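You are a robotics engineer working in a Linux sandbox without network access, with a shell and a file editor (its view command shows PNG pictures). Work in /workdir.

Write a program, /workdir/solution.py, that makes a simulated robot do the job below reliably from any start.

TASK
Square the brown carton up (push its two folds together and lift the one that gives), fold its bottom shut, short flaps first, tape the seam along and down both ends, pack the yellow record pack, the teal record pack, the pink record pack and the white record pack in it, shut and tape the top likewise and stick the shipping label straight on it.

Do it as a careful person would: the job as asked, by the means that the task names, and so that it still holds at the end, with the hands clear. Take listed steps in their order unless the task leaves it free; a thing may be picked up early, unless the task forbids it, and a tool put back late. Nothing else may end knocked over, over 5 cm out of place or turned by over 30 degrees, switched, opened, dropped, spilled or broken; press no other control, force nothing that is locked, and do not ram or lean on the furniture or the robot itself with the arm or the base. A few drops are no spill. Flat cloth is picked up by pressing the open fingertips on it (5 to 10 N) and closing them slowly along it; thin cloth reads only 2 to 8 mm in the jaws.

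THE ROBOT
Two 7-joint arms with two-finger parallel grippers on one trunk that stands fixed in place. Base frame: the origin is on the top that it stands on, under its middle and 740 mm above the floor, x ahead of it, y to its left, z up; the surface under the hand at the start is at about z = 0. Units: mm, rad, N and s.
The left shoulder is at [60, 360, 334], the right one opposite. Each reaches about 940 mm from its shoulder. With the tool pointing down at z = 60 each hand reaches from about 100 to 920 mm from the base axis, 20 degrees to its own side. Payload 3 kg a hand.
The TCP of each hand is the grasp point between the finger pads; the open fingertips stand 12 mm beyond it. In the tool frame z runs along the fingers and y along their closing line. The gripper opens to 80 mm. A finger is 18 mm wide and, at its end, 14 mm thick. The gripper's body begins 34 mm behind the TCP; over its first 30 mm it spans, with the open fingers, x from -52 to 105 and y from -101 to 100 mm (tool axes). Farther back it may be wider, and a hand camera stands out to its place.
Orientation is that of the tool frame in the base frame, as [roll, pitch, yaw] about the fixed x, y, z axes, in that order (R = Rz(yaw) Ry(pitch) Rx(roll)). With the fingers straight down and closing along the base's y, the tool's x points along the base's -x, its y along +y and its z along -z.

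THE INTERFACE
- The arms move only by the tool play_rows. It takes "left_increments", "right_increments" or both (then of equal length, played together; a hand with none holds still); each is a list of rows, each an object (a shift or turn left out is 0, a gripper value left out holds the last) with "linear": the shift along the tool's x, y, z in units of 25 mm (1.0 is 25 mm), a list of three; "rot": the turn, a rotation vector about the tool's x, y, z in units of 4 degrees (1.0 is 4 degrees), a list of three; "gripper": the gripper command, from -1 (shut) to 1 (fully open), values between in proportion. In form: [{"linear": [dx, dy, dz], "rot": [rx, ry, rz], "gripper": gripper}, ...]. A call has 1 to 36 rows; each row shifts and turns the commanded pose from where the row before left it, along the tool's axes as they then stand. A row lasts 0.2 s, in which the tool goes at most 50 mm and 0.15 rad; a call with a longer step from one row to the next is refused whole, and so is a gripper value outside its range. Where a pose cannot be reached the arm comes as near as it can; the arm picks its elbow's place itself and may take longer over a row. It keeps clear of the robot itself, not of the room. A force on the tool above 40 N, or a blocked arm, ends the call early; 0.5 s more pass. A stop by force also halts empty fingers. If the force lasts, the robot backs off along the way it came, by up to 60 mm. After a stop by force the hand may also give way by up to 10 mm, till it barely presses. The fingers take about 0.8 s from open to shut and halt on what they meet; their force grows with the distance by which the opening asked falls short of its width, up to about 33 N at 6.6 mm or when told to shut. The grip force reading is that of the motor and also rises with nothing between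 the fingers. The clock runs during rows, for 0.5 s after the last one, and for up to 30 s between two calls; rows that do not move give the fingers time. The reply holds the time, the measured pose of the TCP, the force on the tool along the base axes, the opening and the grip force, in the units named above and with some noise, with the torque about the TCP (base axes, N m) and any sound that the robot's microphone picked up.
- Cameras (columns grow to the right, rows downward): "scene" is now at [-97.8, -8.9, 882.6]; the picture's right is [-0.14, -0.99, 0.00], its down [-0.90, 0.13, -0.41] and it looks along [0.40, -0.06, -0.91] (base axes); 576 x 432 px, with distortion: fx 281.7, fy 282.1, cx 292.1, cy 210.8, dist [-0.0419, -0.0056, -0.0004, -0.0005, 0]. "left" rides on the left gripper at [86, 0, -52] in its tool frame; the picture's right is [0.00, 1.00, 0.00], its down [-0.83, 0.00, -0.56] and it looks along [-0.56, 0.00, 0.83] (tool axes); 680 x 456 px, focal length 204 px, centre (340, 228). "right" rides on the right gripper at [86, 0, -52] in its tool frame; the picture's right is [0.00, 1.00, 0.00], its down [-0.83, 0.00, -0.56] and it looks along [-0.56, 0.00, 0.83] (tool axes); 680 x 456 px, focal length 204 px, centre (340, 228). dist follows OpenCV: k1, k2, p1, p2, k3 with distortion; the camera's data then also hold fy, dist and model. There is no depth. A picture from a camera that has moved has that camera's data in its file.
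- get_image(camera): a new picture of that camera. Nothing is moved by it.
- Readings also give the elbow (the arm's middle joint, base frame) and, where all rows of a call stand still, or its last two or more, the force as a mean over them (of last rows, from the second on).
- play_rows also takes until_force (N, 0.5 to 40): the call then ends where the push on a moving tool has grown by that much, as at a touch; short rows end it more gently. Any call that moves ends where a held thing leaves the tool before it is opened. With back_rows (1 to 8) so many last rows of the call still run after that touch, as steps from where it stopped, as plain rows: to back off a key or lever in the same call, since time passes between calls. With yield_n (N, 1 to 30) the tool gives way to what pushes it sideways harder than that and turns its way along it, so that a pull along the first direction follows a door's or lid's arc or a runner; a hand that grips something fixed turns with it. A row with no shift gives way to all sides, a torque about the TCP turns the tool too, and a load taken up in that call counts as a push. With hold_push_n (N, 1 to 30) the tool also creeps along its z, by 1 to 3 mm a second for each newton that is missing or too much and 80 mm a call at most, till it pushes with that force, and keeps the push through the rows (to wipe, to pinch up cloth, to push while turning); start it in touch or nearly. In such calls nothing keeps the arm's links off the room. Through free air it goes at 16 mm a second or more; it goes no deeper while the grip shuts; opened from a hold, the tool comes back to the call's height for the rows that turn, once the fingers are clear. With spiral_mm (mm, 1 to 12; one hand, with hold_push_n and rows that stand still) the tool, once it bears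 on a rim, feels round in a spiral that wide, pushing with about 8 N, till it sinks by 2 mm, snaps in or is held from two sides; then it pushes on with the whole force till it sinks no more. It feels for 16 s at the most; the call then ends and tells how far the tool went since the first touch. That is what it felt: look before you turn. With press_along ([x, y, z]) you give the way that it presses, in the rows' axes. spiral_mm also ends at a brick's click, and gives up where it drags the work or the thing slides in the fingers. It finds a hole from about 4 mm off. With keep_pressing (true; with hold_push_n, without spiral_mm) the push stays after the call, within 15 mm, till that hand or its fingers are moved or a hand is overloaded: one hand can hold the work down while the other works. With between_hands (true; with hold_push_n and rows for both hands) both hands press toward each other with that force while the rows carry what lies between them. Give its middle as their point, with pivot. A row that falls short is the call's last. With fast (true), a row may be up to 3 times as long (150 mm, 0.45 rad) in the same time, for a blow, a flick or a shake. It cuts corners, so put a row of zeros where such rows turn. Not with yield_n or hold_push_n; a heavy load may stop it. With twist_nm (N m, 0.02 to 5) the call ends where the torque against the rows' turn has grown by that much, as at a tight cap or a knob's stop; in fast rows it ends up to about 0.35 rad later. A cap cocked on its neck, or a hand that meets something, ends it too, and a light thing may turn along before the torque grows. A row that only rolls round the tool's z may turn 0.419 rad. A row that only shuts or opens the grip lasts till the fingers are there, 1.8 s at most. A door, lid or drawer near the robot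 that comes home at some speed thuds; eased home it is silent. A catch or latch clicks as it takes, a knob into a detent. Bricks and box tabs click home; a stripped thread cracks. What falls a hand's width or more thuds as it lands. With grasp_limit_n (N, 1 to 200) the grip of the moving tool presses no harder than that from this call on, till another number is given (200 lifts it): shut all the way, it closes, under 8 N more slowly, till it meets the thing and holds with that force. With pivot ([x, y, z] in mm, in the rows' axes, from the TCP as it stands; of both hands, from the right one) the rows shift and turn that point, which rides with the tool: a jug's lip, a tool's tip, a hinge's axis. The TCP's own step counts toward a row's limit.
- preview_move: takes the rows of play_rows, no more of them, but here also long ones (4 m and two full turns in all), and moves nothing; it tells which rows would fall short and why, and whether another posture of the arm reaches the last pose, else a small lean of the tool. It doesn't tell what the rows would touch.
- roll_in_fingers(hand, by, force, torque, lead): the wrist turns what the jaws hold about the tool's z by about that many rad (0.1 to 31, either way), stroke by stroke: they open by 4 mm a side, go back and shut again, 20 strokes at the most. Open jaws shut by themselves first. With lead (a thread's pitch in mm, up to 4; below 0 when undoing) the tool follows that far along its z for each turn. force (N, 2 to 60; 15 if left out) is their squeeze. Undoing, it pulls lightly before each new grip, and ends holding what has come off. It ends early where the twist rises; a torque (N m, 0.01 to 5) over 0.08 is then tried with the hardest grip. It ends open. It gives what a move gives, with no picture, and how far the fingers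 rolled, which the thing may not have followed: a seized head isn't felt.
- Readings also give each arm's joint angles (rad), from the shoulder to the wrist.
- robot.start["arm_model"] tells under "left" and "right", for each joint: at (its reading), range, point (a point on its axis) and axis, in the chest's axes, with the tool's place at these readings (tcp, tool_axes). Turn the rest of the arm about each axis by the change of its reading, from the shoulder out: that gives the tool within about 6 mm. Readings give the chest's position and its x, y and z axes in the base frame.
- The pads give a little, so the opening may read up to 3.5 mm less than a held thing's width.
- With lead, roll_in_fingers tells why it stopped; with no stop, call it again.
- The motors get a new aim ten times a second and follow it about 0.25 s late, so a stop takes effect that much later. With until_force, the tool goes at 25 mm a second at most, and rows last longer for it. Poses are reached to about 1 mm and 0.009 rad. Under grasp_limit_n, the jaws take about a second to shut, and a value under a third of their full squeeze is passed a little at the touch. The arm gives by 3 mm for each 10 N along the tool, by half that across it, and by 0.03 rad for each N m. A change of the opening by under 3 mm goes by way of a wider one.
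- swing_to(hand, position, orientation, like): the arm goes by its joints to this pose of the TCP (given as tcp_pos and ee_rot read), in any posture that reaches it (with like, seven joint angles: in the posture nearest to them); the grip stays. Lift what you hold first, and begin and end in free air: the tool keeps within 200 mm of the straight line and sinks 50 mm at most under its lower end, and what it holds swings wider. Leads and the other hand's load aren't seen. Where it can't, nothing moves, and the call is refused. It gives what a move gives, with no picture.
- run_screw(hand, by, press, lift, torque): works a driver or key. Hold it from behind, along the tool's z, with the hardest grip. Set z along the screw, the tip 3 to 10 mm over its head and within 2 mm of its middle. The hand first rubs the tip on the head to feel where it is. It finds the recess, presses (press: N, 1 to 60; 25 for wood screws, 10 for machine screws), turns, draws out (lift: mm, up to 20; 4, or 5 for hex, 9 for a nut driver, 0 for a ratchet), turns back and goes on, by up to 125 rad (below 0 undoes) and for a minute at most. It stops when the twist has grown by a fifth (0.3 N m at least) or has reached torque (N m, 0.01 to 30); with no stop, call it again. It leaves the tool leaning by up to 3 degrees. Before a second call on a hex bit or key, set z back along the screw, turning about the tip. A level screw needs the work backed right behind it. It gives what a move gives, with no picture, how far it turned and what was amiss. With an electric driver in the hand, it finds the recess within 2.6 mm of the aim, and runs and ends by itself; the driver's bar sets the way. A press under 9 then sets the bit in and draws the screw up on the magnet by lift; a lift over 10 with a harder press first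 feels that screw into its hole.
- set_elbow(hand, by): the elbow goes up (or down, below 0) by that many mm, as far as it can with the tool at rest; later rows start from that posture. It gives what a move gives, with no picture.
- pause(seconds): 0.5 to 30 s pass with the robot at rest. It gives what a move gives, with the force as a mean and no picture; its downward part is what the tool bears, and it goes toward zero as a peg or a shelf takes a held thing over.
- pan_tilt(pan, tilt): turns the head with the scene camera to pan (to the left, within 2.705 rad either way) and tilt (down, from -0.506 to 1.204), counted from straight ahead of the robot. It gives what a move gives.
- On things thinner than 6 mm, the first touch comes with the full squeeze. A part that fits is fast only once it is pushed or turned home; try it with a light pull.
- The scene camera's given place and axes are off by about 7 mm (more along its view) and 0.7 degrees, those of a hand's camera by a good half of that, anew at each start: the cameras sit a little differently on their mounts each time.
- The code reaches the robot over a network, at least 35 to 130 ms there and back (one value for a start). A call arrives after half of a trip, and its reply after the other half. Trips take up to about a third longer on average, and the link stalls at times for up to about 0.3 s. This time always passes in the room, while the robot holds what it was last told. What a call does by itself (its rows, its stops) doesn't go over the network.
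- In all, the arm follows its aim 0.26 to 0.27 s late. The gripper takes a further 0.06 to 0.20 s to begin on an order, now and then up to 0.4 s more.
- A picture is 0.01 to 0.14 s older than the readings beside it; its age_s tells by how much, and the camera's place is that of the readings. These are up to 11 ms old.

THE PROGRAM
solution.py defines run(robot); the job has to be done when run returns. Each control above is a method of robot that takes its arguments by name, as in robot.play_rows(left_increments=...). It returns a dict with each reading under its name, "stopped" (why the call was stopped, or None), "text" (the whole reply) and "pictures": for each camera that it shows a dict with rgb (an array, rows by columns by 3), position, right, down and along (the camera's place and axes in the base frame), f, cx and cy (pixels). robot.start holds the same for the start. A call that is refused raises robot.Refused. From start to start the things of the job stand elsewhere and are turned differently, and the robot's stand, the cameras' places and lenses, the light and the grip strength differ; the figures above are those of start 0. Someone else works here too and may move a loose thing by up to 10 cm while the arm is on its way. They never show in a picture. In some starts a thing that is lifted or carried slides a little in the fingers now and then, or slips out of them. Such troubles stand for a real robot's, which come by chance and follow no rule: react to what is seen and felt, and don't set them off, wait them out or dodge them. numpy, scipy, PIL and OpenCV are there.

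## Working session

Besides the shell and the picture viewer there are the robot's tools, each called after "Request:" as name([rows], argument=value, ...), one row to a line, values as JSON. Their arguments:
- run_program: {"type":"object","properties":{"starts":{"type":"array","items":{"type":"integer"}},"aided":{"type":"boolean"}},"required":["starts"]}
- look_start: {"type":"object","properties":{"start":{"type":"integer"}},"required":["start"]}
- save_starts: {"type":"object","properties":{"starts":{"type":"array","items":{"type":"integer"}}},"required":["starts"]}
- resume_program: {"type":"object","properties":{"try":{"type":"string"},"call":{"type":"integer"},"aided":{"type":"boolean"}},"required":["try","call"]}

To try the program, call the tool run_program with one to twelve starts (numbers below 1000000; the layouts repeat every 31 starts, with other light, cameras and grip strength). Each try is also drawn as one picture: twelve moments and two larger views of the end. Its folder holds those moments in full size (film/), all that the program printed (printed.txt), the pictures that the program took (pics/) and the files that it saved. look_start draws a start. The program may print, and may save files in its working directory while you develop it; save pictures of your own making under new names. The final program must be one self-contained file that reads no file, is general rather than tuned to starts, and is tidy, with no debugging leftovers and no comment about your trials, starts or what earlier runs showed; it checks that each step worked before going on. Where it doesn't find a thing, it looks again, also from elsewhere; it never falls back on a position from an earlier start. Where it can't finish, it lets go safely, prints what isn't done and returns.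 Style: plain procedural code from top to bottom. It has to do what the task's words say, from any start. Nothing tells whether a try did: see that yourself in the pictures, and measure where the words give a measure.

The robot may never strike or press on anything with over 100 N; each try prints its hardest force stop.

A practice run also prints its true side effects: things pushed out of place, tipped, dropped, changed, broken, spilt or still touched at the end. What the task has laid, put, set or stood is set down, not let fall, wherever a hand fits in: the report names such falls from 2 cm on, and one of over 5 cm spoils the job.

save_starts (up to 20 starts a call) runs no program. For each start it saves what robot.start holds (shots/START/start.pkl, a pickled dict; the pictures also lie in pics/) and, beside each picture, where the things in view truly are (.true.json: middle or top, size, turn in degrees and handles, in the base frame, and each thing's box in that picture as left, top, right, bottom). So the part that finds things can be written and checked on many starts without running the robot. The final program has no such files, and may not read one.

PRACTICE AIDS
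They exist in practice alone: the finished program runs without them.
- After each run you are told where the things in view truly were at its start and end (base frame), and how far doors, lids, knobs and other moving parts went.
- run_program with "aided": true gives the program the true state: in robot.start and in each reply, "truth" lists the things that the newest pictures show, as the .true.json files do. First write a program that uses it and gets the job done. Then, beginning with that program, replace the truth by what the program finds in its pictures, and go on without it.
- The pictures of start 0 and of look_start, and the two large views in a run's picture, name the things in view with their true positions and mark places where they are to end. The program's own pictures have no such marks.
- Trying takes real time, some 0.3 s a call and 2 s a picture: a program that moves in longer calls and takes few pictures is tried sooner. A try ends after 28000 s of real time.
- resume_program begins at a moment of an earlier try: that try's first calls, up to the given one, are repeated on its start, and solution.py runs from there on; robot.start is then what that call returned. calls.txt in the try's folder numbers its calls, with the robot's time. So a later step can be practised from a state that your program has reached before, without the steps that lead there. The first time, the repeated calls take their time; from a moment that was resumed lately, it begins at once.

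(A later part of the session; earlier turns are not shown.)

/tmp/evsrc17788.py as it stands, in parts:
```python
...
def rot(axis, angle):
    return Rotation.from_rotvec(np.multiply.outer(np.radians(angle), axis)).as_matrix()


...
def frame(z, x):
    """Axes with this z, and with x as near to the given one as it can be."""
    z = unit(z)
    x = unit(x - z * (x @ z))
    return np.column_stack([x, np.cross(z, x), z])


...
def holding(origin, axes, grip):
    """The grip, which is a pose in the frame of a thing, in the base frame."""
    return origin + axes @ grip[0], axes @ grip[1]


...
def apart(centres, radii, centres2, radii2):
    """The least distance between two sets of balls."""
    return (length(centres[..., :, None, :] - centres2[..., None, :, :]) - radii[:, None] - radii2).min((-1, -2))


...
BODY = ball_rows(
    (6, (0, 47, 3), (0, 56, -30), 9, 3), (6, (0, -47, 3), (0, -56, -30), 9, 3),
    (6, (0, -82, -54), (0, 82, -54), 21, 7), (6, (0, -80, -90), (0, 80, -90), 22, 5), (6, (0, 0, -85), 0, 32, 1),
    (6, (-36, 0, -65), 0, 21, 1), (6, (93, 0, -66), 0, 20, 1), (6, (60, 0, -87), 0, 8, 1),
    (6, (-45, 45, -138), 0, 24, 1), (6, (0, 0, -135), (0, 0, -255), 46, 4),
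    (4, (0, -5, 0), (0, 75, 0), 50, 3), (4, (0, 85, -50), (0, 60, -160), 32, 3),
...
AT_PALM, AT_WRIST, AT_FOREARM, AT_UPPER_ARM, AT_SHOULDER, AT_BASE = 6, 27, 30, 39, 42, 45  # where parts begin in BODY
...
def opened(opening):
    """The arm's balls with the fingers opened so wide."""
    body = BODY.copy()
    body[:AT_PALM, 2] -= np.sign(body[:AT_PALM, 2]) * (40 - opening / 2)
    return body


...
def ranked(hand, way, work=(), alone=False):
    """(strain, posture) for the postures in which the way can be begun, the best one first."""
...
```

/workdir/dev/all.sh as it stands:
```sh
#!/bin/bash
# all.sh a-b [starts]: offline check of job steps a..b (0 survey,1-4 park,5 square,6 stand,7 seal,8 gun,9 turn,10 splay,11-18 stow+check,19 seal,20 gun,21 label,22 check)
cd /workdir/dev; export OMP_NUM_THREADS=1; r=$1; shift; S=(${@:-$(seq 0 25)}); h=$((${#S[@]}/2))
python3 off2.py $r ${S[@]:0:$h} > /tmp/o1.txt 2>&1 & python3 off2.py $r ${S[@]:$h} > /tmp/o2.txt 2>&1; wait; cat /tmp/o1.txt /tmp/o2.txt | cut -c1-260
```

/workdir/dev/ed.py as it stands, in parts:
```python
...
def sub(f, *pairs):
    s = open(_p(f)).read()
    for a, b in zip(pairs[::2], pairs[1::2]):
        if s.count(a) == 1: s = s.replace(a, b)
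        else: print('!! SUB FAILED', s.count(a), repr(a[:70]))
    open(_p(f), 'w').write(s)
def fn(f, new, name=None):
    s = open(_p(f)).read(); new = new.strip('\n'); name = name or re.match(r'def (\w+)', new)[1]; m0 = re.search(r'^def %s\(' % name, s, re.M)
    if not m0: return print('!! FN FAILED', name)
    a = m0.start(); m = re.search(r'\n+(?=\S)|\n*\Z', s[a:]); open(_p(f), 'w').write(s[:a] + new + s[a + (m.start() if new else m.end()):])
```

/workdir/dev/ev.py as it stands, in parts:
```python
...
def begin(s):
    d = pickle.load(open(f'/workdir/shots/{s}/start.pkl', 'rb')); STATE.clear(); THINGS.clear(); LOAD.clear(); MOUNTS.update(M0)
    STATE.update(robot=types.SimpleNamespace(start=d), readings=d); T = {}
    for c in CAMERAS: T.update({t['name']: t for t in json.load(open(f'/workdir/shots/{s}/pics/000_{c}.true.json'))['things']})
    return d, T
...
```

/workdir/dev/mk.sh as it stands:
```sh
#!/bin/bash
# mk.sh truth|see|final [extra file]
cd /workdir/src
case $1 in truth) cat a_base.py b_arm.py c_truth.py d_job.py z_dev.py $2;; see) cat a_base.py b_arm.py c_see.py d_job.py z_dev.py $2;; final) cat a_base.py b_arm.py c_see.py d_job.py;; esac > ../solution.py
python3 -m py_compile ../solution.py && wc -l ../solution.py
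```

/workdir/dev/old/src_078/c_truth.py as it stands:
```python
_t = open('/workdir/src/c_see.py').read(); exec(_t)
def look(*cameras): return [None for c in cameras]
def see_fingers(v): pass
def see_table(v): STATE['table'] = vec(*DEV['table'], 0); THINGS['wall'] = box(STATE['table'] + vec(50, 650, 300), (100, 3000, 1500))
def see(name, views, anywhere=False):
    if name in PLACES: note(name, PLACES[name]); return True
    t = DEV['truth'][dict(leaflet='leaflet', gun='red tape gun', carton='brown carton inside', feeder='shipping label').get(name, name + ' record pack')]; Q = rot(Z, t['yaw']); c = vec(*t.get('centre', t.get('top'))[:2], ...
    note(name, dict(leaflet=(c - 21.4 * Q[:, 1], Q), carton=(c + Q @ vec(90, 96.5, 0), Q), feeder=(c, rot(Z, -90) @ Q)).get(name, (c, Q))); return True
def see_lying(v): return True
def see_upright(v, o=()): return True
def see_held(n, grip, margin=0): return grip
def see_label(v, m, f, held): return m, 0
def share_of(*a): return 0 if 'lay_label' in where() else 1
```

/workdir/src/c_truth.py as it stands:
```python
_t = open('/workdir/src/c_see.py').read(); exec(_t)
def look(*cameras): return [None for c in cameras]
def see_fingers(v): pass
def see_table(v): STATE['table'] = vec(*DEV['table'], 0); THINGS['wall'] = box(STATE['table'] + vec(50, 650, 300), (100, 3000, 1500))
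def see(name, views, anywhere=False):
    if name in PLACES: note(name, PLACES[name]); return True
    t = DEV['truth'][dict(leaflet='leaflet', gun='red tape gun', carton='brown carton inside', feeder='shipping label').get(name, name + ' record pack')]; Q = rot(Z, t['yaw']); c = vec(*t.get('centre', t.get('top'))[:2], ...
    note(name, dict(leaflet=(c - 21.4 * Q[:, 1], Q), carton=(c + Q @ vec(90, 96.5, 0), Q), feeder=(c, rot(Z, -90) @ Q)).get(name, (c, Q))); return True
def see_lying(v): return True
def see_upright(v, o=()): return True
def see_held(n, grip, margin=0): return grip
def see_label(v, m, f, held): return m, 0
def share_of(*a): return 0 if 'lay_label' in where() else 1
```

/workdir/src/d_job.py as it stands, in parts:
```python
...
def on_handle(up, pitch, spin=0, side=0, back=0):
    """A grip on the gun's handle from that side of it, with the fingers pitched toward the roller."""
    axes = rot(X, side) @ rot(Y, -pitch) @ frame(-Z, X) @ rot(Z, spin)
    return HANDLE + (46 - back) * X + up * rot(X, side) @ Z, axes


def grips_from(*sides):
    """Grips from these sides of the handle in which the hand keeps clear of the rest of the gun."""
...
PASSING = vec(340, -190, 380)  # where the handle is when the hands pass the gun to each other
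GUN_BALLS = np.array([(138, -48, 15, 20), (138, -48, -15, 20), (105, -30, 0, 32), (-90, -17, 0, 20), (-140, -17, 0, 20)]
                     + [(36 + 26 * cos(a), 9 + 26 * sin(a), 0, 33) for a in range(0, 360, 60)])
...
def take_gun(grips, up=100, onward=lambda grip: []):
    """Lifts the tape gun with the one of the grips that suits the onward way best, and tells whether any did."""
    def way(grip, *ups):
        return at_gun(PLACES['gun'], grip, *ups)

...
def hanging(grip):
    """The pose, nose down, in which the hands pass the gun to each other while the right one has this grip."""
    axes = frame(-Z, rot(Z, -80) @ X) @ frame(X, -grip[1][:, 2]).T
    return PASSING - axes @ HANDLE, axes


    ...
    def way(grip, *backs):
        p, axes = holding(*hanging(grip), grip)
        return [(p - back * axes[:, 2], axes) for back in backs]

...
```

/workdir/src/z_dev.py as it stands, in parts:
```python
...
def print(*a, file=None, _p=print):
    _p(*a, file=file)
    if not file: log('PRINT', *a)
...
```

```bash
cd /workdir; sed -n 420,900p src/d_job.py
```

```text
    near = np.cross(u, Z)
    return touching(rim + 80 * near + (2 + up) * Z, Z, leaning(near, 16, near))


def on_carton(alongs, beyonds, ups):
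    """A grid of points, counted from the middle of the rim."""
    rim, u = STATE['rim']
    return rim + np.stack(np.meshgrid(alongs, beyonds, ups), -1).reshape(-1, 3) @ frame(Z, u).T


def top_up(rim):
    return bool(rim[2] < 250)


def shutting(rim, u):
    """The moves that shut the four upper flaps, creasing each of them, and leave the left hand on them."""
    first, last = (-70, 94) if top_up(rim) else (0, 98)
    fold = sorted({*range(first, 81, 10), 84, 86, 88, 90, *(range(12, 30, 1) if top_up(rim) else ())})
    return dict(
        ready=both([at_short_flaps(rim, u, 0, 60), at_short_flaps(rim, u, 0, 8)]),
        fold_short=both([at_short_flaps(rim, u, a) for a in (*range(0, 81, 10), *range(86, last + 1, 2))]),
        leave=both([at_short_flaps(rim, u, a) for a in (85, 70, 55)] + [at_short_flaps(rim, u, 20, 45, 92)]),
        over={L: [on_short_flaps(rim - 100 * u, u, 125), on_short_flaps(rim, u, 125), on_short_flaps(rim, u, 60)],
              R: [at_far_flap(rim + 70 * u, u, 0, -30, 50), at_far_flap(rim + 60 * u, u, first, 20),
                  at_far_flap(rim, u, first, 20)]},
        hold={L: [on_short_flaps(rim, u, up) for up in (4, 2, 0, -2)]},
        fold_far={R: [at_far_flap(rim, u, a) for a in fold + [92]]},
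        spring={R: [at_far_flap(rim, u, a) for a in (70, 50, 30, 20)]},
        out={L: [on_short_flaps(rim, u, 125), at_near_flap(rim, u, first, 15, 40 - first)],
             R: [behind_wall(rim, u, 15, 60), behind_wall(rim, u, 15)]},
        brace={L: [at_near_flap(rim, u, first, 12)], R: [behind_wall(rim, u)]},
        fold_near={L: [at_near_flap(rim, u, a) for a in fold[:-1] + [89]]},
        rise={L: [at_near_flap(rim, u, a) for a in (70, 50, 30)] + [at_near_flap(rim, u, 20, 0, 40)],
              R: [behind_wall(rim, u)] * 3 + [behind_wall(rim, u, 15)]},
        change={L: [astride(rim, u, 20, 10, 50)], R: [behind_wall(rim, u, 15, 60)]},
        again={R: [at_far_flap(rim + 8 * u, u, a) for a in (15, 30, 50, 70, 82, 85, 88, 90, 92)]},
        press={L: [astride(rim, u, a) for a in (15, 30, 50, 70, 82, 85, 88, 90)] + [astride(rim, u, 90, -2)]},
        away={R: [at_far_flap(rim + 8 * u, u, 90, 4), at_far_flap(rim + 40 * u, u, 90, 20),
                  at_far_flap(rim + 80 * u + 30 * np.cross(Z, u), u, 90, 70)]})


def flaps_after():
    """The angles at which the flaps stand after each of the moves that bend them."""
    wide, creased = (-69, 25) if top_up(STATE['rim'][0]) else (0, 47)
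    return dict(fold_short=(51, wide, wide), fold_far=(86, wide, creased), fold_near=(87, creased, creased),
                again=(90, creased, 90), press=(90, 90, 90))


def shut():
    """Folds the upper flaps shut, the short ones first.  The left hand stays on them."""
    names = list(shutting(*STATE['rim']))
    if STATE['flaps'][1] > 0:
        names = names[names.index('change'):]
    elif STATE['flaps'][2] > 0:
        names = names[names.index('out'):]
    for _ in range(3):
        rim, u = STATE['rim']
        later = {L: [astride(rim, u, 90, 12), beside_seam(rim, u, 12), beside_seam(rim, u, 0)]}
        splayed = carton(38, 358) if top_up(rim) else []
        hop_both(script([*map(shutting(rim, u).get, names), later]), carton(92) + splayed)
        if see_upright(look(L, R, SCENE)):
            break
    grips = {'over': {L: 80}, names[0]: {L: 80, R: 0}, 'ready': {L: 0, R: 0}}
    for name in names:
        if name in ('over', 'brace', 'again', 'press'):
            see_upright(look(L, R, SCENE))
        play(shutting(*STATE['rim'])[name], grips.get(name), retries=2, rest=12 if name.startswith('fold') else 2,
             stride=25 if name in ('ready', 'leave', 'over', 'out', 'rise', 'change', 'away') else 8)
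        STATE['flaps'] = max(STATE['flaps'], flaps_after().get(name, ()))
    if abs(bear_down(L, 9)[2]) > 6:
        raise Trouble('the flaps do not lie flat')


def in_long_flaps(rim, u, angle, off=0, up=0):
    """Hand poses with the shut fingertips on the inside of the long flaps, these being bent outward by angle."""
    return {hand: touching(*on_flap(rim + 91.5 * out - 20 * u + up * Z, -out, angle, 74 - angle / 10, off),
                           leaning(out, max(6 - angle / 10, -3), out))
            for hand, out in ((L, np.cross(u, Z)), (R, np.cross(Z, u)))}


def splay():
    """Bends the long top flaps outward, so that a hand can set the packs right down in the carton."""
    def ways(stages):
        return both([in_long_flaps(*STATE['rim'], *stage) for stage in stages])

    outward = [(angle,) for angle in (*range(0, 121, 10), 124, 127, 130)]
    for _ in range(3):
        hop_both(ways([(0, 10, 60), (0, 10)] + outward), carton(92))
        if see_upright(look(L, R, SCENE)):
            break
    play(ways([(0, 10, 60)]), {L: 0, R: 0}, rest=4)
    play(ways([(0, 10)]), stride=10)
    play(ways(outward), stride=7, rest=8, retries=1)
    STATE['flaps'] = 0, -69, -69
    play(ways([(angle,) for angle in range(120, 69, -10)]), stride=8)
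    play({hand: [moved(AIM[hand], 90 * Z)] for hand in (L, R)})
    travel(L, ASIDE[L], carton(92, 350))


# ---------------------------------------------------------------- packing

PACK_GRIP = vec(-6, 0, 85), rot(Y, -5) @ frame(-Z, X)
SLOTS = ((71, 8), (36, 6.5), (-71, -8), (-17.5, 0))  # how far beyond the middle each pack stands, and its lean


def into_slot(slot, lean, grip=PACK_GRIP):
    """The way down into the carton; the pack leans so that a finger fits between it and the wall."""
    rim, u = STATE['rim']
    axes = rot(u, lean) @ frame(Z, u)
    centre = vec(*rim[:2], 8 + 16 * abs(sin(lean))) - 4 * u + 92 * axes[:, 2]
    return [holding(centre + (slot - inward * np.sign(lean)) * np.cross(Z, u) + up * Z, axes, grip)
            for up, inward in ((315, 12), (30, 12), (13, 0))]


def stow(name, slot, lean):
    """Stands a pack in the carton."""
    def plan(centre, axes):
        spin = wrapped(azimuth(STATE['rim'][1]) - azimuth(axes[:, 0]) - 75) + 75
        stages = [(centre + up * Z, 0) for up in (100, 0, 245)]
        stages += [(vec(min(430, corner()[0]), -450, 357), spin / 3), (vec(380, -200, 407), spin * 2 / 3)]
        return [holding(p, rot(Z, angle) @ axes, PACK_GRIP) for p, angle in stages] + into_slot(slot, lean)

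    go(R, *take_pack(name, plan, carton(92, 350))[:3])
    see_upright(look(SCENE))
    go(R, into_slot(slot, lean)[0])
    go(R, *into_slot(slot, lean, see_held(name, PACK_GRIP)), stride=18)
    if not feel({R: -32 * Z}, 4):
        raise Trouble('the %s pack does not meet the bottom of the carton' % name)
    let_go(PLACES[name], 39)
    del THINGS[name], PLACES[name]
    shift(R, 22 * (Z - AIM[R][1][:, 2]), stride=8, retries=1)
    shift(R, 110 * Z)


def check_pack(name, slot):
    views = look(R, SCENE)
    see_upright(views)
    top = on_carton(range(-80, 81, 10), slot + np.arange(-30, 31, 5), [-18])
    if max(share_of(name, [view], top) for view in views) < 0.15:
        raise Unseen('the %s pack does not show in the carton' % name)


# ---------------------------------------------------------------- taping
# The gun's x runs along its handle toward the roller, and its z along the roll's axis.

def on_handle(up, pitch, spin=0, side=0, back=0):
    """A grip on the gun's handle from that side of it, with the fingers pitched toward the roller."""
    axes = rot(X, side) @ rot(Y, -pitch) @ frame(-Z, X) @ rot(Z, spin)
    return HANDLE + (46 - back) * X + up * rot(X, side) @ Z, axes


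def grips_from(*sides):
    """Grips from these sides of the handle in which the hand keeps clear of the rest of the gun."""
    centres, radii = BODY[AT_PALM:AT_WRIST, 1:4], BODY[AT_PALM:AT_WRIST, 4]
    grips = [on_handle(2 + max(pitch - 15, 0) / 3, pitch, spin, side, back)
             for side in sides for back in ((24,) if side else (0, 24))
             for pitch, spin in ((5, 0), (30, 0), (-15, 180), (5, 180))]
    return [(p, axes) for p, axes in grips if apart(p + centres @ axes.T, radii, GUN_BALLS[:, :3], GUN_BALLS[:, 3]) > 2]


GUN_GRIP = on_handle(7, 33)
CARRYING_GRIPS = [on_handle(2, 10), GUN_GRIP, on_handle(2, -15, 180)]
GUN_WEIGHT = 4.3
PASSING = vec(340, -190, 380)  # where the handle is when the hands pass the gun to each other
GUN_BALLS = np.array([(138, -48, 15, 20), (138, -48, -15, 20), (105, -30, 0, 32), (-90, -17, 0, 20), (-140, -17, 0, 20)]
                     + [(36 + 26 * cos(a), 9 + 26 * sin(a), 0, 33) for a in range(0, 360, 60)])


def hold_gun(grip):
    """Notes the grip on the gun.  In a weak grip the gun droops till its tail meets the palm."""
    STATE['held'] = 'gun', grip
    droop = np.clip(33 - np.degrees(np.arcsin(grip[1][0, 2])), 0, 25) * np.sign(grip[1][0, 0])
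    LOAD[R] = np.vstack([np.column_stack([(GUN_BALLS[:, :3] - grip[0]) @ grip[1] @ rot(Y, angle), GUN_BALLS[:, 3]])
                         for angle in {0, round(droop)}])


def room_for(body, way):
    """How near the balls, which ride along the way, come to anything on the table but the gun."""
    centres = np.array([p + body[:, -4:-1] @ axes.T for p, axes in in_step({R: way})[R]])
    blocks = [block for name, block in THINGS.items() if name != 'gun'] + carton(92) + FIXED[:3] + [FOOT[R]]
    return min(gap(centres, body[:, -1], block).min() for block in blocks)


def at_gun(place, grip, *ups):
    """The hand's poses so far over the gun; they lean and keep away from the arm's base where that is close."""
    p, axes = holding(*place, grip)
    close = np.clip(235 - length((p - SHOULDER[R])[:2]), 0, 38) / 40
    away = axes[:, 1] * np.sign(axes[:, 1] @ (p - SHOULDER[R]))
    outward = rot(np.cross(Z, away), 22 * close)
    return [(p + outward @ (up * Z + 0.6 * close * max(up - 30, 0) * away), outward @ axes) for up in ups]


def take_gun(grips, up=100, onward=lambda grip: []):
    """Lifts the tape gun with the one of the grips that suits the onward way best, and tells whether any did."""
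    def way(grip, *ups):
        return at_gun(PLACES['gun'], grip, *ups)

    def clear(grip):
        return way(grip, 0)[0][1][2, 2] < -0.6 and room_for(opened(46)[:AT_FOREARM], way(grip, 0, 70)) > 0

    for _ in range(5):
        work = carton(60) + [THINGS['gun']]
        options = [(cost, {R: q}, grip) for grip in filter(clear, grips) for top in (70, 55)
                   for cost, q in ranked(R, way(grip, top, 30, 0, 30, up) + onward(grip), work) if cost < 1.2]
        if not options:
            return False
        grip = take_best(options, carton(60))
        go(R, grip=46)
        if not stayed('gun', R):
            continue
        go(R, *way(grip, 35))
        settle(R)
        go(R, *way(grip, 0), stride=12, retries=1)
        if grasp('gun', 15, 32):
            off = (STATE['held'][1][0] - grip[0]) @ grip[1]
            hold_gun((grip[0] + grip[1] @ (off * (X + Z)), grip[1]))
            go(R, *way(grip, 30, up), stride=25)
            return True
        go(R, *way(grip, 70), grip=46)
        search('gun')
    raise Trouble('the tape gun cannot be gripped')


def drag_gun(goal):
    """Drags the tape gun by its roll toward the goal, to where it lies flat with room for the hand round its handle."""
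    def on_roll(by, turn, up, spin, lean):
        return touching(roll + by + (top + up) * Z, Z, rot(Z, spin + turn) @ frame(-Z, X) @ rot(Y, lean))

    def dragged(by, turn):
        return roll + by - rot(Z, turn) @ axes @ ROLL, rot(Z, turn) @ axes

    def drawback(move):
        p, turned = dragged(*move)
        pose = holding(p * (X + Y) + 29 * Z, frame(Z, turned[:, 0]), on_handle(2, 10, back=12))
        reach = length((vec(pose[0], roll + move[0]) - SHOULDER[R])[:, :2]).min()
        tight = max(30 - room_for(opened(46)[:AT_FOREARM], [pose]), 300 - reach, 0)
        face_down = 2 * (top > 45) * move[0] @ axes[:, 2]  # a gun on its edge tips the way that it is dragged
        return 8 * tight + face_down + length(p - goal[0]) + 150 * length(turned[:, 0] - goal[1][:, 0])

    now = origin, axes = PLACES['gun']
    roll, top = origin + axes @ ROLL, 1 / max(abs(axes[2, 2]) / 24.5, length(axes[2, :2]) / 53.7)
    work, least = carton(92) + [THINGS['gun']], min(room_for(GUN_BALLS, [now]) - 3, 5)
    moves = [(vec(x, y, 0), turn) for x in range(-120, 121, 40) for y in range(-120, 121, 40)
             for turn in range(-60, 61, 20) if x or y]
    free = [move for move in sorted(moves, key=drawback) if room_for(GUN_BALLS, [now, dragged(*move)]) > least]
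    for by, turn in free[:50:7]:
        ways = [[on_roll(share * by, share * turn, up, spin, lean) for share, up in ((0, 60), (0, 0), (1, 0), (1, 60))]
                for spin in range(0, 360, 30) for lean in (-25, 0, 25)]
        options = [(cost, {R: q}, way) for way in ways if room_for(opened(60)[:AT_FOREARM], way) > 0
                   for cost, q in ranked(R, way, work) if cost < 1]
        if options:
            break
    else:
        raise Trouble('the tape gun is hemmed in')
    way = take_best(options, work)
    go(R, moved(way[1], 30 * Z), grip=60 if top < 26 else 0, rest=3)
    if not feel({R: -45 * Z}, 3):
        raise Trouble('the tape gun is not under the hand')
    del THINGS['gun']
    PLACES['gun'] = dragged(by, turn)
    for pose in way[1:3]:
        slide(R, pose, 12, 12)
    go(R, way[3])
    search('gun')


def hanging(grip):
    """The pose, nose down, in which the hands pass the gun to each other while the right one has this grip."""
    axes = frame(-Z, rot(Z, -80) @ X) @ frame(X, -grip[1][:, 2]).T
    return PASSING - axes @ HANDLE, axes


def out_of_plumb(grip):
    """The angle by which the hanging gun has turned in the fingers, as told by the torque of its weight."""
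    lever = hanging(grip)[1] @ (vec(22, 2, 1) - grip[0]) / 1000
    torque = vec(*STATE['readings']['right_wrist_torque']) - np.cross(lever, -GUN_WEIGHT * Z)
    return np.degrees(torque @ AIM[R][1][:, 1] / GUN_WEIGHT / -lever[2])


def change_grip(new):
    """The left hand takes the gun by its tail and turns it, so that the right hand can grip it anew."""
    def way(grip, *backs):
        p, axes = holding(*hanging(grip), grip)
        return [(p - back * axes[:, 2], axes) for back in backs]

    def on_tail(up, spin=0):
        return PASSING + (50 + up) * Z, frame(-Z, rot(Z, 100 + spin) @ X)

    old = STATE['held'][1]
    spin = (azimuth(hanging(new)[1][:, 2]) - azimuth(hanging(old)[1][:, 2]) + 225) % 360 - 225
    turning = [on_tail(0, share * spin) for share in (0, 0.5, 1)]
    hop_both({L: [on_tail(80)] + turning, R: way(old, 0, 0, 110, 110)}, carton(92))
    for gain in (1, 0.5, 0.3):
        old = old[0], old[1] @ rot(Y, gain * out_of_plumb(old))
        play({L: [on_tail(60)], R: way(old, 0)}, {L: 60}, rest=2)
    settle(L, R)
    go(L, turning[0], stride=10)
    go(L, grip=0)
    if width(L) < 15:
        raise Trouble('the left hand does not get hold of the tape gun')
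    try:
        let_go(hanging(new), 60)
        go(R, *way(old, 110), stride=20)
        go(L, *turning)
        hop(R, way(new, 110, 0), work=carton(92))
        go(R, *way(new, 40), stride=20, rest=2)
        settle(R)
        go(R, *way(new, 0), stride=10)
        if not grasp('gun', 15, 32):
            go(R, *way(new, 110), stride=20)
            raise Trouble('the right hand does not get hold of the tape gun')
        hold_gun(new)
    finally:
        THINGS.pop('gun', None)
        if R not in LOAD:
            feel({L: -160 * Z}, 3, 5)
        go(L, grip=45, rest=2)
    shift(L, 80 * Z)
    travel(L, ASIDE[L], carton(92) + [moved_box(BOUNDS['gun'], hanging(new))])


def fetch_gun(place):
    """Picks the tape gun up, however it lies, with a grip in which it can be laid down at this place.

    Tells whether it has also been carried there, as it is where the straight way is free.
    """
    def way(grip):
        return at_gun(place, grip, up, 30, 0, 30, 70)

    for _ in range(5):
        for up, nose in ((30, 10), (140, 80)):
            free = room_for(GUN_BALLS, [moved(PLACES['gun'], nose * Z), moved(place, nose * Z)]) > 10
            if free and PLACES['gun'][1][2, 2] > 0.9 and take_gun(CARRYING_GRIPS, up, way):
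                go(R, way(STATE['held'][1])[0], stride=25, turn=0.1)
                return True
        grips = [grip for grip in grips_from(0) if ranked(R, way(grip))[0][0] < 1]
        if take_gun(grips):
            return False
        if grips and PLACES['gun'][1][2, 2] < 0.85 and take_gun(grips_from(0, 90, 180, -90)):
            change_grip(grips[0])
            return False
        drag_gun(place)
    raise Trouble('the hand does not get at the tape gun')


def lay_gun(place):
    """Lays the tape gun down at this place, unless it lies there already."""
    if R not in LOAD and steps(place, PLACES['gun'], 15, 0.15) == 1:
        return
    if R in LOAD or not fetch_gun(place):
        hop(R, at_gun(place, STATE['held'][1], 100, 30, 0, 30, 70), work=carton(92))
    grip = STATE['held'][1]
    go(R, *at_gun(place, see_held('gun', grip), 25), stride=15)
    if not feel({R: -35 * Z}, 2.5, 1):
        raise Trouble('the tape gun does not meet the table')
    let_go(place, 50)
    go(R, *at_gun(place, grip, 30, 70), stride=20)
    see('gun', look(R))


def handy_place():
    """A place beside the label feeder where the arm easily gets at the gun with the grip for taping."""
    places = [(vec(STATE['table'][0] - 487, y, 29), rot(Z, 22)) for y in range(-655, -760, -20)]
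    return max(places, key=lambda place: gap(place[0] + GUN_BALLS[:, :3] @ place[1].T, GUN_BALLS[:, 3],
                                             THINGS['feeder']).min().clip(max=20))


def put_gun_handy():
    lay_gun(handy_place())


def put_gun_back():
    lay_gun(STATE['gun place'])


def put_gun_aside():
    """Lays the gun in the table's corner, because the hand needs its place to get at the label."""
    lay_gun((STATE['table'] + vec(-180, 75, 29), np.eye(3)))


def on_seam(grip, along, up, lean, beyond=0, roll=0):
    """The hand's pose with the roller's axis at this place over the seam, the gun leaning ahead by lean."""
    rim, u = STATE['rim']
    far = np.cross(Z, u)
    axes = rot(u, roll) @ frame(far, -Z * cos(lean) - u * sin(lean))
    return holding(rim + along * u + beyond * far + (up + 2) * Z - axes @ ROLLER, axes, grip)


def tape():
    """Rolls tape up the left end, along the seam and down the right end, while the left hand holds the flaps."""
    def way(*stages):
        return [on_seam(grip, *stage) for stage in stages]

    see_upright(look(L, R, SCENE))
    grip = GUN_GRIP
    if not take_gun([grip]):
        raise Trouble('the tape gun does not lie handy')
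    lead = way((230, 53, 10, 135, 21), (-60, 53, 10, 135, 21), (-122, 38, 7, 40), (-142, 5, 5), (-140, -60, 2))
    begun = lead + way((-118, -60, 2), (-118, 10, 2), (-88, 10, 0))
    whole = begun + way((70, 10, 51), (121, 10, 51), (121, -62, 51), (121, -62, 41), (170, 0, 45))
    traced = trace(R, postures(R, lead[0]), whole)
    costs = strain(R, traced, alone=True) + strain(R, trace(R, traced[0], begun))
    take_best([(cost, {R: q}, None) for cost, q in zip(costs, traced[0])], carton(2))
    go(R, *lead[1:], stride=30, rest=2)
    weight = -force(R)[2]
    grip = see_held(*STATE['held'])
    HEARD.clear()
    go(R, *way((-128, -60, 2)), stride=8)
    go(R, *way((-110, -60, 2)), stride=2, rest=2)
    go(R, *way((-110, -3, 2), (-110, 5, 2), (-107, 10, 2), (-97, 10, 2), (-88, 9, 0)), stride=4, rest=2, retries=1)
    if 'rip' not in HEARD:
        raise Trouble('the tape does not come off the roll')
    rim, u = STATE['rim']
    go(L, astride(rim, u, 90, 12), beside_seam(rim, u, 12), stride=10)
    go(L, beside_seam(rim, u, -2), stride=2, rest=2, retries=1)
    bear_down(L, 10)
    go(R, *way((-20, 8, 22)), stride=10, rest=2, retries=1)
    lower = bear_down(R, 5, weight)
    go(R, *[moved(pose, lower) for pose in way((70, 7, 51), (105, 7, 51))], stride=10, retries=1)
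    go(R, *way((113, 7, 51), (122, 5, 51), (126, -2, 51), (124, -10, 51), (116, -12, 51), (116, -62, 51)), stride=4)
    for along, lean in [(116, lean) for lean in range(47, 38, -2)] + [(113, lean) for lean in range(40, 51, 2)]:
        go(R, *way((along, -62, lean)), stride=2, rest=2)
        if 'snap' in HEARD:
            break
    else:
        raise Trouble('the tape is not cut')
    go(R, *way((135, -60, 45), (170, 0, 45)), stride=15)
    go(L, beside_seam(rim, u, 20), beside_seam(rim - 60 * u, u, 70))
    travel(L, ASIDE[L], carton(2))


def taped():
    views = look(R, SCENE)
    see_upright(views)
    return share_of('orange', views[1:], on_carton(range(-100, 101, 10), (-5, 5), [2])) > 0.7


def seal():
    if min(STATE['flaps']) < 90 or not taped():
        put_gun_handy()
        shut()
        tape()
        if not taped():
            raise Trouble('the tape does not cover the seam')


# ---------------------------------------------------------------- labelling
# A label's place is its middle and the direction from there to the end by which it is taken.

def at_label(middle, free, back, up, slope=38):
    """The right hand's pose at the label's corner, the fingers pointing across the label and down by slope."""
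    out = np.cross(Z, free)
    return middle + 47 * free + (33 + back) * out + (up - 3) * Z, frame(-out * cos(slope) - Z * sin(slope), -free)


def on_label(middle, free, along, across, up=0, lean=21):
    """The left hand's pose with the edge of its shut fingertips at this place on the label."""
    out = np.cross(Z, free)
    side = rot(Z, -35) @ -out
    return touching(middle + along * free + across * out - 8 * side + up * Z, Z, leaning(side, lean, side))


def take_label():
    """Pinches the corner that sticks out of the feeder, and lifts the label off."""
    def way():
        middle, axes = PLACES['feeder']
        return [at_label(middle, axes[:, 0], *stage) for stage in ((50, 110), (30, 12), (0, 0), (0, 20), (0, 110))]

    face = np.array([(x, y, 0) for x in range(-50, 11, 5) for y in range(-30, 31, 5)])
    for _ in range(4):
        hop(R, way(), work=carton(2) + [THINGS['gun']])
        if not stayed('feeder', R, SCENE):
            continue
        go(R, way()[1], grip=46, stride=30)
        if not see('feeder', look(R)):
            shift(R, 100 * Z)
            continue
        go(R, way()[1])
        settle(R)
        go(R, way()[2], stride=10, rest=1)
        go(R, way()[3], grip=0, stride=5, rest=2, retries=1)
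```

```bash
cd /workdir; sed -n 900,1100p src/d_job.py; cat dev/exp_a.py; ps aux | grep -c python; cat /tmp/all.txt | head
```

```text
        go(R, way()[3], grip=0, stride=5, rest=2, retries=1)
        go(R, way()[4], stride=10, retries=1)
        middle, axes = PLACES['feeder']
        if share_of('slate', look(R), middle + face @ axes.T) > 0.5:
            LOAD[R] = np.array([(x, 0, 35, 40) for x in (20, 80)])
            return
    raise Trouble('the label does not come off the feeder')


def label_place():
    rim, u = STATE['rim']
    return rim + 47 * np.cross(Z, u) + 2 * Z, u


def laying(off=0, askew=0):
    """The right hand's ways to lay the label on the far flap and to leave it there.

    They make up for a label that would lie so far off and askew.
    """
    (middle, free), back = label_place(), rot(Z, -askew)
    stages = dict(ready=[(0, -10, 110)], lay=[(0, -34, 64), (0, -17, 48), (0, -9, 27)], loose=[(0, -8, 32)],
                  peel=[(30, 12, 32), (50, 25, 45)], away=[(170, 40, 120)])
    return {name: [at_label(middle + along * free - back @ (off * (X + Y)), back @ free, out, up, 60)
                   for along, out, up in stages[name]] for name in stages}


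def stroke(place, across, *alongs):
    """Sets the left fingertips down on the label, and draws them along it."""
    way = [on_label(*place, along, across) for along in alongs]
    go(L, moved(AIM[L], 9 * Z), moved(way[0], 9 * Z), moved(way[0], 5 * Z), stride=12, rest=1, retries=1)
    if not feel({L: -11 * Z}, 2, 0.6):
        raise Trouble('the label is not under the hand')
    for pose in way:
        slide(L, pose, 5, 7)


def lay_label():
    """Lays the label on the carton; the left hand pins it there while the right one comes off its glue."""
    def pinning():
        stages = (-78, -25, 130, 6), (-78, -35, 50, 14), (-20, -27, 25), (-20, -27), (-46, -27), (-25, -18)
        return [on_label(*label_place(), *stage) for stage in stages]

    if share_of('white', look(SCENE), on_carton(range(-50, 51, 10), range(15, 80, 10), [2])) > 0.5:
        return LOAD.clear()
    ways = laying()
    hop_both(script([{L: pinning()[:2], R: ways['ready'] * 2}, {R: ways['lay']}, {L: pinning()[2:]},
                     {R: ways['peel'] + ways['away']}]), carton(2))
    see_upright(look(L, R, SCENE))
    ways = laying()
    play({L: pinning()[1:2], R: ways['ready']}, {L: 0}, stride=25, rest=2)
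    go(R, *ways['lay'], stride=6, rest=2)
    seen, askew = see_label(look(L, R, SCENE), *label_place(), held=True)
    if abs(askew) > 3 or length(seen - label_place()[0]) > 7:
        ways = laying(seen - label_place()[0], askew)
        go(R, *ways['lay'], stride=6, rest=2)
    go(L, pinning()[2], stride=12)
    stroke(label_place(), -27, -20, -46)
    stroke(label_place(), -18, -25)
    LOAD.clear()
    go(R, *ways['loose'], grip=14, stride=6, rest=2, retries=1)
    go(R, *ways['peel'], stride=6, rest=2, retries=1)
    go(R, *ways['away'], stride=25, retries=1)
    shift(L, 90 * Z)
    travel(R, ASIDE[R], carton(2))


def label_seen():
    """Where the label lies on the carton; it has to lie straight."""
    views = look(L, SCENE)
    see_upright(views)
    middle, askew = see_label(views, *label_place(), held=False)
    if abs(askew) > 8:
        print('The label lies askew by %.0f degrees.' % askew)
    return middle, rot(Z, askew) @ label_place()[1]


def wipe_label():
    """Wipes the whole label down."""
    hop(L, [on_label(*label_place(), *stage) for stage in ((-25, -18, 90), (-46, -27), (46, 27))], work=carton(2))
    go(L, grip=0)
    place = label_seen()
    for across in (-27, -9, 9, 27):
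        stroke(place, across, 46, -46)
    go(L, moved(AIM[L], 20 * Z), on_label(*place, -25, -18, 90))
    label_seen()
    travel(L, ASIDE[L], carton(2))


# ---------------------------------------------------------------- the job

def retreat():
    """Draws the hands back, and sets down what the right one holds."""
    if 'held' in STATE and width(R) < 10:
        del STATE['held'], LOAD[R]
    for hand in (R, L):
        with suppress(Trouble):
            if hand == R and 'held' in STATE and STATE['held'][0] in PACKS:
                shift(R, max((500 if 'rim' in STATE else 390) - AIM[R][0][2], 1) * Z, stride=15, retries=1)
            elif AIM[hand][0][2] < 420:
                shift(hand, 40 * Z - 40 * AIM[hand][1][:, 2], stride=10, retries=1)
    with suppress(Trouble):
        travel(L, ASIDE[L], carton(92, 350))
    if 'held' in STATE and STATE['held'][0] == 'gun':
        put_gun_handy()
    elif 'held' in STATE:
        name, grip = STATE['held']
        centre, axes = PLACES[name]
        way = [holding(centre + up * Z, axes, grip) for up in (245, 30)]
        hop(R, way, work=carton(92, 350))
        go(R, way[1])
        stand_pack(name, centre, PACK_GRIP if 'rim' in STATE else PARK_GRIP)
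    for hand in (R, L):
        travel(hand, ASIDE[hand], carton(92, 350))


def look_again():
    """Finds anew what a mishap may have moved."""
    with suppress(Trouble):
        if 'rim' in STATE:
            sprung = [flaps for flaps in flaps_after().values() if flaps[0] < 90]
            if STATE['flaps'] > sprung[-1] and not taped():
                STATE['flaps'] = sprung[-1]
            see_upright(look(SCENE), [flaps for flaps in sprung if flaps > STATE['flaps']][:1])
        elif 'lying' in STATE:
            see_lying(look(SCENE))
    for name in BOUNDS:
        if name in PLACES and name not in THINGS:
            search(name)


def job():
    """(what, step, arguments) for each step, in their order."""
    todo = [('finding the things', survey, ()), ('laying the tape gun ready', put_gun_handy, ())]
    todo += [('standing the %s pack aside' % name, park, (name,)) for name in reversed(PACKS)]
    todo += [('squaring the carton up', square, ()),
             ('standing it up', stand_up, ()),
             ('shutting and taping the bottom', seal, ()),
             ('laying the tape gun down', put_gun_handy, ()),
             ('turning the carton over', turn_over, ()),
             ('opening the top', splay, ())]
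    for name, (slot, lean) in zip(PACKS, SLOTS):
        todo += [('packing the %s pack' % name, stow, (name, slot, lean)), ('checking it', check_pack, (name, slot))]
    return todo + [('shutting and taping the top', seal, ()),
                   ('laying the tape gun aside', put_gun_aside, ()),
                   ('taking the label', take_label, ()),
                   ('laying it on the carton', lay_label, ()),
                   ('wiping it down', wipe_label, ()),
                   ('putting the tape gun back', put_gun_back, ())]


def attempt(what, step, arguments):
    """Does a step, with a fresh look after each mishap, and tells whether it worked."""
    troubles = Trouble, STATE['robot'].Refused
    for again in range(8):
        try:
            if again:
                look_again()
            step(*arguments)
            return True
        except troubles as trouble:
            print('Trouble in %s: %s' % (what, trouble))
        with suppress(*troubles):
            retreat()
    return False


def run(robot):
    STATE.update(robot=robot, readings=robot.start)
    AIM.update({hand: measured(hand) for hand in (L, R)})
    todo, undone = job(), []
    for k, (what, step, arguments) in enumerate(todo):
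        if attempt(what, step, arguments):
            continue
        if step is not put_gun_aside or LOAD:
            undone = [what for what, _, _ in todo[k:]]
            break
    if undone:
        print('Not done:', '; '.join(undone))

def told(what):
    look(R, SCENE); t=DEV['truth']['red tape gun']; o,A=PLACES['gun']
    log('TOLD',what,o.round(),'%.0f tilt %.0f'%(azimuth(A[:,0]),np.degrees(np.arccos(A[2,2].clip(-1,1)))),'TRUE',t['centre'],t['yaw'],t['tilt'])
def run(robot):
    keep(robot.start); DEV['n']=0
    STATE.update(robot=robot, readings=robot.start); AIM.update({hand: measured(hand) for hand in (L, R)})
    try:
        for s in job()[:2]: assert attempt(*s)
        told('handy')
        for k,(by,turn) in enumerate(((vec(40,-80,0),-40),(vec(-40,40,0),50))):
            try: drag_gun((PLACES['gun'][0]+by,rot(Z,turn)@PLACES['gun'][1])); told('dragged')
            except Trouble as e: log('FAILED drag',e); retreat(); search('gun')
        put_gun_handy(); told('handy')
        take_gun(grips_from(0)); change_grip(grips_from(180)[0]); o,A=handy_place(); lay_gun((o,A@rot(X,180))); told('flipped')
        retreat(); search('gun'); told('found'); put_gun_handy(); told('recovered')
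        put_gun_back(); told('back')
    except Exception as e: log('FAILED',repr(e),[l.split()[-1] for l in traceback.format_exc().split('\n') if 'File' in l])
    look(SCENE)
4
```

```bash
cd /workdir; cat dev/exp_b.py; cat all.sh; cat mk.sh; sed -n 1,200p dev/ev.py | head -120; ps aux | grep python | head -5
```

```text
def told(what):
    look(R, SCENE); t=DEV['truth']['red tape gun']; o,A=PLACES['gun']
    log('TOLD',what,o.round(),'%.0f tilt %.0f'%(azimuth(A[:,0]),np.degrees(np.arccos(A[2,2].clip(-1,1)))),'TRUE',t['centre'],t['yaw'],t['tilt'])
def run(robot):
    keep(robot.start); DEV['n']=0
    STATE.update(robot=robot, readings=robot.start); AIM.update({hand: measured(hand) for hand in (L, R)})
    try:
        for s in job()[:2]: assert attempt(*s)
        told('handy')
        global see_held
        for pitch,roll,yaw,dr in ((22,-90,160,0),(7,90,-160,0),(22,-90,150,1),(7,90,170,1)):
            place=holding(vec(260,-700,0),rot(Z,yaw),tilted(0,pitch,roll))
            take_gun(grips_from(0)); g=min(grips_from(-roll),key=lambda g:ranked(R,at_gun(place,g,100,0))[0][0]+ranked(R,[holding(*hanging(g),g)],alone=True)[0][0]); change_grip(g)
            old=see_held; see_held=lambda n,g:g
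            try: lay_gun(place)
            except Unseen: log('FAILED unseen after laying')
            see_held=old; told('on edge'); retreat(); search('gun'); told('found')
            if dr: drag_gun(handy_place()); told('dragged')
            assert attempt('recovering',put_gun_handy,()); told('recovered')
        put_gun_back(); told('back')
    except Exception as e: log('FAILED',repr(e),[l.split()[-1] for l in traceback.format_exc().split('\n') if 'File' in l])
    look(SCENE)
import sys, pickle, json, time, types, glob, os
import rec
src = lambda *n: '\n'.join(open('/workdir/src/%s.py' % k).read() for k in n)
open('/tmp/evsrc%d.py' % os.getpid(), 'w').write(src('a_base', 'b_arm', 'c_see', 'd_job'))
exec(compile(src('a_base', 'b_arm', 'c_see', 'd_job'), '/tmp/evsrc%d.py' % os.getpid(), 'exec'))
z = open('/workdir/src/z_dev.py').read(); exec(z[z.index('def true_upright'):z.index('def dev_look')])
np.set_printoptions(legacy="1.25", precision=1, suppress=True, linewidth=200)
M0 = dict(MOUNTS)
def begin(s):
    d = pickle.load(open(f'/workdir/shots/{s}/start.pkl', 'rb')); STATE.clear(); THINGS.clear(); LOAD.clear(); MOUNTS.update(M0)
    STATE.update(robot=types.SimpleNamespace(start=d), readings=d); T = {}
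    for c in CAMERAS: T.update({t['name']: t for t in json.load(open(f'/workdir/shots/{s}/pics/000_{c}.true.json'))['things']})
    return d, T
def draw(view, parts, pose, im=None, reach=5):
    im = view['rgb'][:, :, ::-1].copy() if im is None else im
    edges = placed(np.vstack([e for e, _ in parts]), pose); ch, out, off, cl, _ = matches(view, edges, [moved_box(b, pose) for _, b in parts if b], reach)
    for r, c, k in zip(*pixels(view, edges[ch, 0]), cl): cv2.circle(im, (int(c), int(r)), 1, (0, 255, 0) if k > .5 else (0, 255, 255) if k > .25 else (255, 0, 255), -1)
    return im
def masked(view):
    im = view['rgb'][:, :, ::-1].copy(); m = np.repeat(np.repeat(np.isfinite(view['past robot']), 4, 0), 4, 1); im[m] = im[m] * (1, .75, .6); return im
def montage(ims, cols, sc=1, f='/tmp/m.png'):
    out = []
    for r in ims:
        im = np.zeros((456, 680, 3), 'u1'); im[:r.shape[0], :r.shape[1]] = r; out.append(cv2.resize(im[:400], None, fx=sc, fy=sc, interpolation=cv2.INTER_AREA))
    out += [out[0] * 0] * (-len(out) % cols); cv2.imwrite(f, np.vstack([np.hstack(out[k:k + cols]) for k in range(0, len(out), cols)]))
def survey_views(run):
    d, T = begin(int(run.split('start')[1]))
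    for c in (L, R): see_fingers(prepared(c, d['pictures'][c]))
    V = [prepared(c, d['pictures'][c]) for c in CAMERAS]
    for f in rec.files(run)[:3]:
        r = rec.load(f); STATE['readings'] = r['r']; V.append(prepared(r['cam'], r['pic'])); T.update(r['truth'])
    return V, T
def tpose(t, z=0, dy=0): return vec(*t['centre'][:2], z), rot(Z, t['yaw'] + dy)
def fit_at(name, shape, views, pose, own=(), sp=(.5, .5, .3), leeway=8):
    for view in views:
        mount(view, MOUNTS['error']); view['free'] = np.minimum(view['past robot'], first_hit(view['eye'], view['rays'], [b for n, b in THINGS.items() if n != name]))
    e, s = np.reshape(own, (-1, 2)).T
    return fit(shape, lambda v: (pose[0] + vec(*v[:2], 0), rot(Z, v[2]) @ pose[1]), np.hstack([0, 0, 0, e]), (*sp, *s), views, leeway)
def colour_samples(C, views, parts, pose):
    for view in views:
        edges = placed(np.vstack([e for e, _ in parts]), pose); ch, out, off, cl, pitch = matches(view, edges, [moved_box(b, pose) for _, b in parts if b], 5)
        seen = shown(view, edges[ch, 0] - 3 * pitch[:, None] * out, 1.2 * pitch)
        for c, s in zip(edges[ch, 4], seen): C.setdefault(next(n for n in COLOURS if np.allclose(COLOURS[n][0], c)), []).append(s)
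def colour_report(C):
    for n, a in C.items(): print(n, len(a), *[np.percentile(np.array(a)[:, k], (10, 50, 90)).round(2).tolist() for k in range(3)])
def restore_rec(f):
    r = rec.load(f)
    for d, k in ((STATE, 'state'), (THINGS, 'things'), (PLACES, 'places'), (MOUNTS, 'mounts'), (LOAD, 'load'), (AIM, 'aim')): d.clear(); d.update(r[k])
    STATE['readings'] = r['r']; return r, prepared(r['cam'], r['pic'])
def tagged(pattern, tag):
    idx = pickle.load(open('/tmp/tags.pkl', 'rb')) if os.path.exists('/tmp/tags.pkl') else {}; F = sorted(glob.glob(f'/workdir/runs/{pattern}/rec_*.pkl'))
    if any(f not in idx for f in F): idx.update({f: pickle.load(open(f, 'rb'))['tag'] for f in F if f not in idx}); pickle.dump(idx, open('/tmp/tags.pkl', 'wb'))
    return [f for f in F if re.search(tag, idx[f])]
agent    17960  0.0  0.0   4320  2644 ?        S    03:07   0:00 grep pythoncat: all.sh: No such file or directory
cat: mk.sh: No such file or directory
```

```bash
cd /workdir/dev; cat mk.sh all.sh; cat > t1.py <<'E'
exec(open('/workdir/dev/ev.py').read())
begin(0)
def on_tail(up, spin=0): return PASSING + (50 + up) * Z, frame(-Z, rot(Z, 100 + spin) @ X)
B=opened(46)[:AT_WRIST]
def bl(p): return p[0]+B[:,1:4]@p[1].T,B[:,4]
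centres, radii = BODY[AT_PALM:AT_WRIST, 1:4], BODY[AT_PALM:AT_WRIST, 4]
for side in (0,90,180,-90):
  for back in ((24,) if side else (0,24)):
    for pitch,spin in ((5,0),(30,0),(-15,180),(5,180),(-30,180)):
        g=on_handle(2+max(pitch-15,0)/3,pitch,spin,side,back)
        gg=apart(g[0]+centres@g[1].T,radii,GUN_BALLS[:,:3],GUN_BALLS[:,3])
        r=holding(*hanging(g),g)
        print(side,back,pitch,spin,'gun gap %.0f'%gg,'hands',[round(float(apart(*bl(r),*bl(on_tail(0,s))))) for s in (0,90,-90,-180)])
E
OMP_NUM_THREADS=1 python t1.py
```

```text
#!/bin/bash
# mk.sh truth|see|final [extra file]
cd /workdir/src
case $1 in truth) cat a_base.py b_arm.py c_truth.py d_job.py z_dev.py $2;; see) cat a_base.py b_arm.py c_see.py d_job.py z_dev.py $2;; final) cat a_base.py b_arm.py c_see.py d_job.py;; esac > ../solution.py
python3 -m py_compile ../solution.py && wc -l ../solution.py
#!/bin/bash
# all.sh a-b [starts]: offline check of job steps a..b (0 survey,1-4 park,5 square,6 stand,7 seal,8 gun,9 turn,10 splay,11-18 stow+check,19 seal,20 gun,21 label,22 check)
cd /workdir/dev; export OMP_NUM_THREADS=1; r=$1; shift; S=(${@:-$(seq 0 25)}); h=$((${#S[@]}/2))
python3 off2.py $r ${S[@]:0:$h} > /tmp/o1.txt 2>&1 & python3 off2.py $r ${S[@]:$h} > /tmp/o2.txt 2>&1; wait; cat /tmp/o1.txt /tmp/o2.txt | cut -c1-260
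0 0 5 0 gun gap 23 hands [57, 31, 31, 57]
0 0 30 0 gun gap 7 hands [32, 3, 3, 27]
0 0 -15 180 gun gap 3 hands [62, 34, 34, 49]
0 0 5 180 gun gap 20 hands [26, -2, -2, 32]
0 0 -30 180 gun gap -14 hands [74, 59, 59, 74]
0 24 5 0 gun gap 18 hands [46, 13, 13, 46]
0 24 30 0 gun gap 5 hands [25, -14, -14, 11]
0 24 -15 180 gun gap 12 hands [43, 13, 13, 25]
0 24 5 180 gun gap 18 hands [4, -13, -13, 12]
0 24 -30 180 gun gap -6 hands [50, 41, 41, 50]
90 24 5 0 gun gap 18 hands [46, 13, 13, 46]
90 24 30 0 gun gap 5 hands [25, -14, -14, 11]
90 24 -15 180 gun gap 16 hands [43, 13, 13, 25]
90 24 5 180 gun gap 18 hands [4, -13, -13, 12]
90 24 -30 180 gun gap -3 hands [50, 41, 41, 50]
180 24 5 0 gun gap 18 hands [46, 13, 13, 46]
180 24 30 0 gun gap 5 hands [25, -14, -14, 11]
180 24 -15 180 gun gap 12 hands [43, 13, 13, 25]
180 24 5 180 gun gap 18 hands [4, -13, -13, 12]
180 24 -30 180 gun gap -6 hands [50, 41, 41, 50]
-90 24 5 0 gun gap -26 hands [46, 13, 13, 46]
-90 24 30 0 gun gap 5 hands [25, -14, -14, 11]
-90 24 -15 180 gun gap -16 hands [43, 13, 13, 25]
-90 24 5 180 gun gap 9 hands [4, -13, -13, 12]
-90 24 -30 180 gun gap -35 hands [50, 41, 41, 50]
```

```bash
cd /workdir/dev; cat > _e.py <<'E'
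from ed import *
fn('d_job', '''def grips_from(sides, *styles):
    """Grips from these sides of the handle, in these styles (pitch, spin), that keep clear of the rest of the gun."""
    centres, radii = BODY[AT_PALM:AT_WRIST, 1:4], BODY[AT_PALM:AT_WRIST, 4]
    grips = [on_handle(2 + max(pitch - 15, 0) / 3, pitch, spin, side, back)
             for pitch, spin in styles for side in sides for back in ((24,) if side else (0, 24))]
    return [(p, axes) for p, axes in grips if apart(p + centres @ axes.T, radii, GUN_BALLS[:, :3], GUN_BALLS[:, 3]) > 2]
''')
sub('d_job', '''        grips = [grip for grip in grips_from(0) if ranked(R, way(grip))[0][0] < 1]
''','''        grips = grips_from([0], (5, 0), (-15, 180), (30, 0), (5, 180))
        grips = [grip for grip in grips if ranked(R, way(grip))[0][0] < 1]
''', 'take_gun(grips_from(0, 90, 180, -90))', 'take_gun(grips_from((0, 90, 180, -90), (5, 0), (30, 0)))')
E
cat ed.py; python _e.py; sed -i 's/take_gun(grips_from(0)); g=min(grips_from(-roll)/take_gun(grips_from([0],(5,0),(30,0))); g=min(grips_from([-roll],(5,0),(-15,180),(18,0))/' exp_b.py; sed -i 's/take_gun(grips_from(0)); change_grip(grips_from(180)\[0\])/take_gun(grips_from([0],(5,0),(30,0))); change_grip(grips_from([180],(5,0))[0])/' exp_a.py; ./mk.sh see /workdir/dev/exp_b.py
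```

```text
import re
def _p(f): return f if f.startswith('/') else '/workdir/src/' + f + '.py'
def sub(f, *pairs):
    s = open(_p(f)).read()
    for a, b in zip(pairs[::2], pairs[1::2]):
        if s.count(a) == 1: s = s.replace(a, b)
        else: print('!! SUB FAILED', s.count(a), repr(a[:70]))
    open(_p(f), 'w').write(s)
def fn(f, new, name=None):
    s = open(_p(f)).read(); new = new.strip('\n'); name = name or re.match(r'def (\w+)', new)[1]; m0 = re.search(r'^def %s\(' % name, s, re.M)
    if not m0: return print('!! FN FAILED', name)
    a = m0.start(); m = re.search(r'\n+(?=\S)|\n*\Z', s[a:]); open(_p(f), 'w').write(s[:a] + new + s[a + (m.start() if new else m.end()):])
2297 ../solution.py
```

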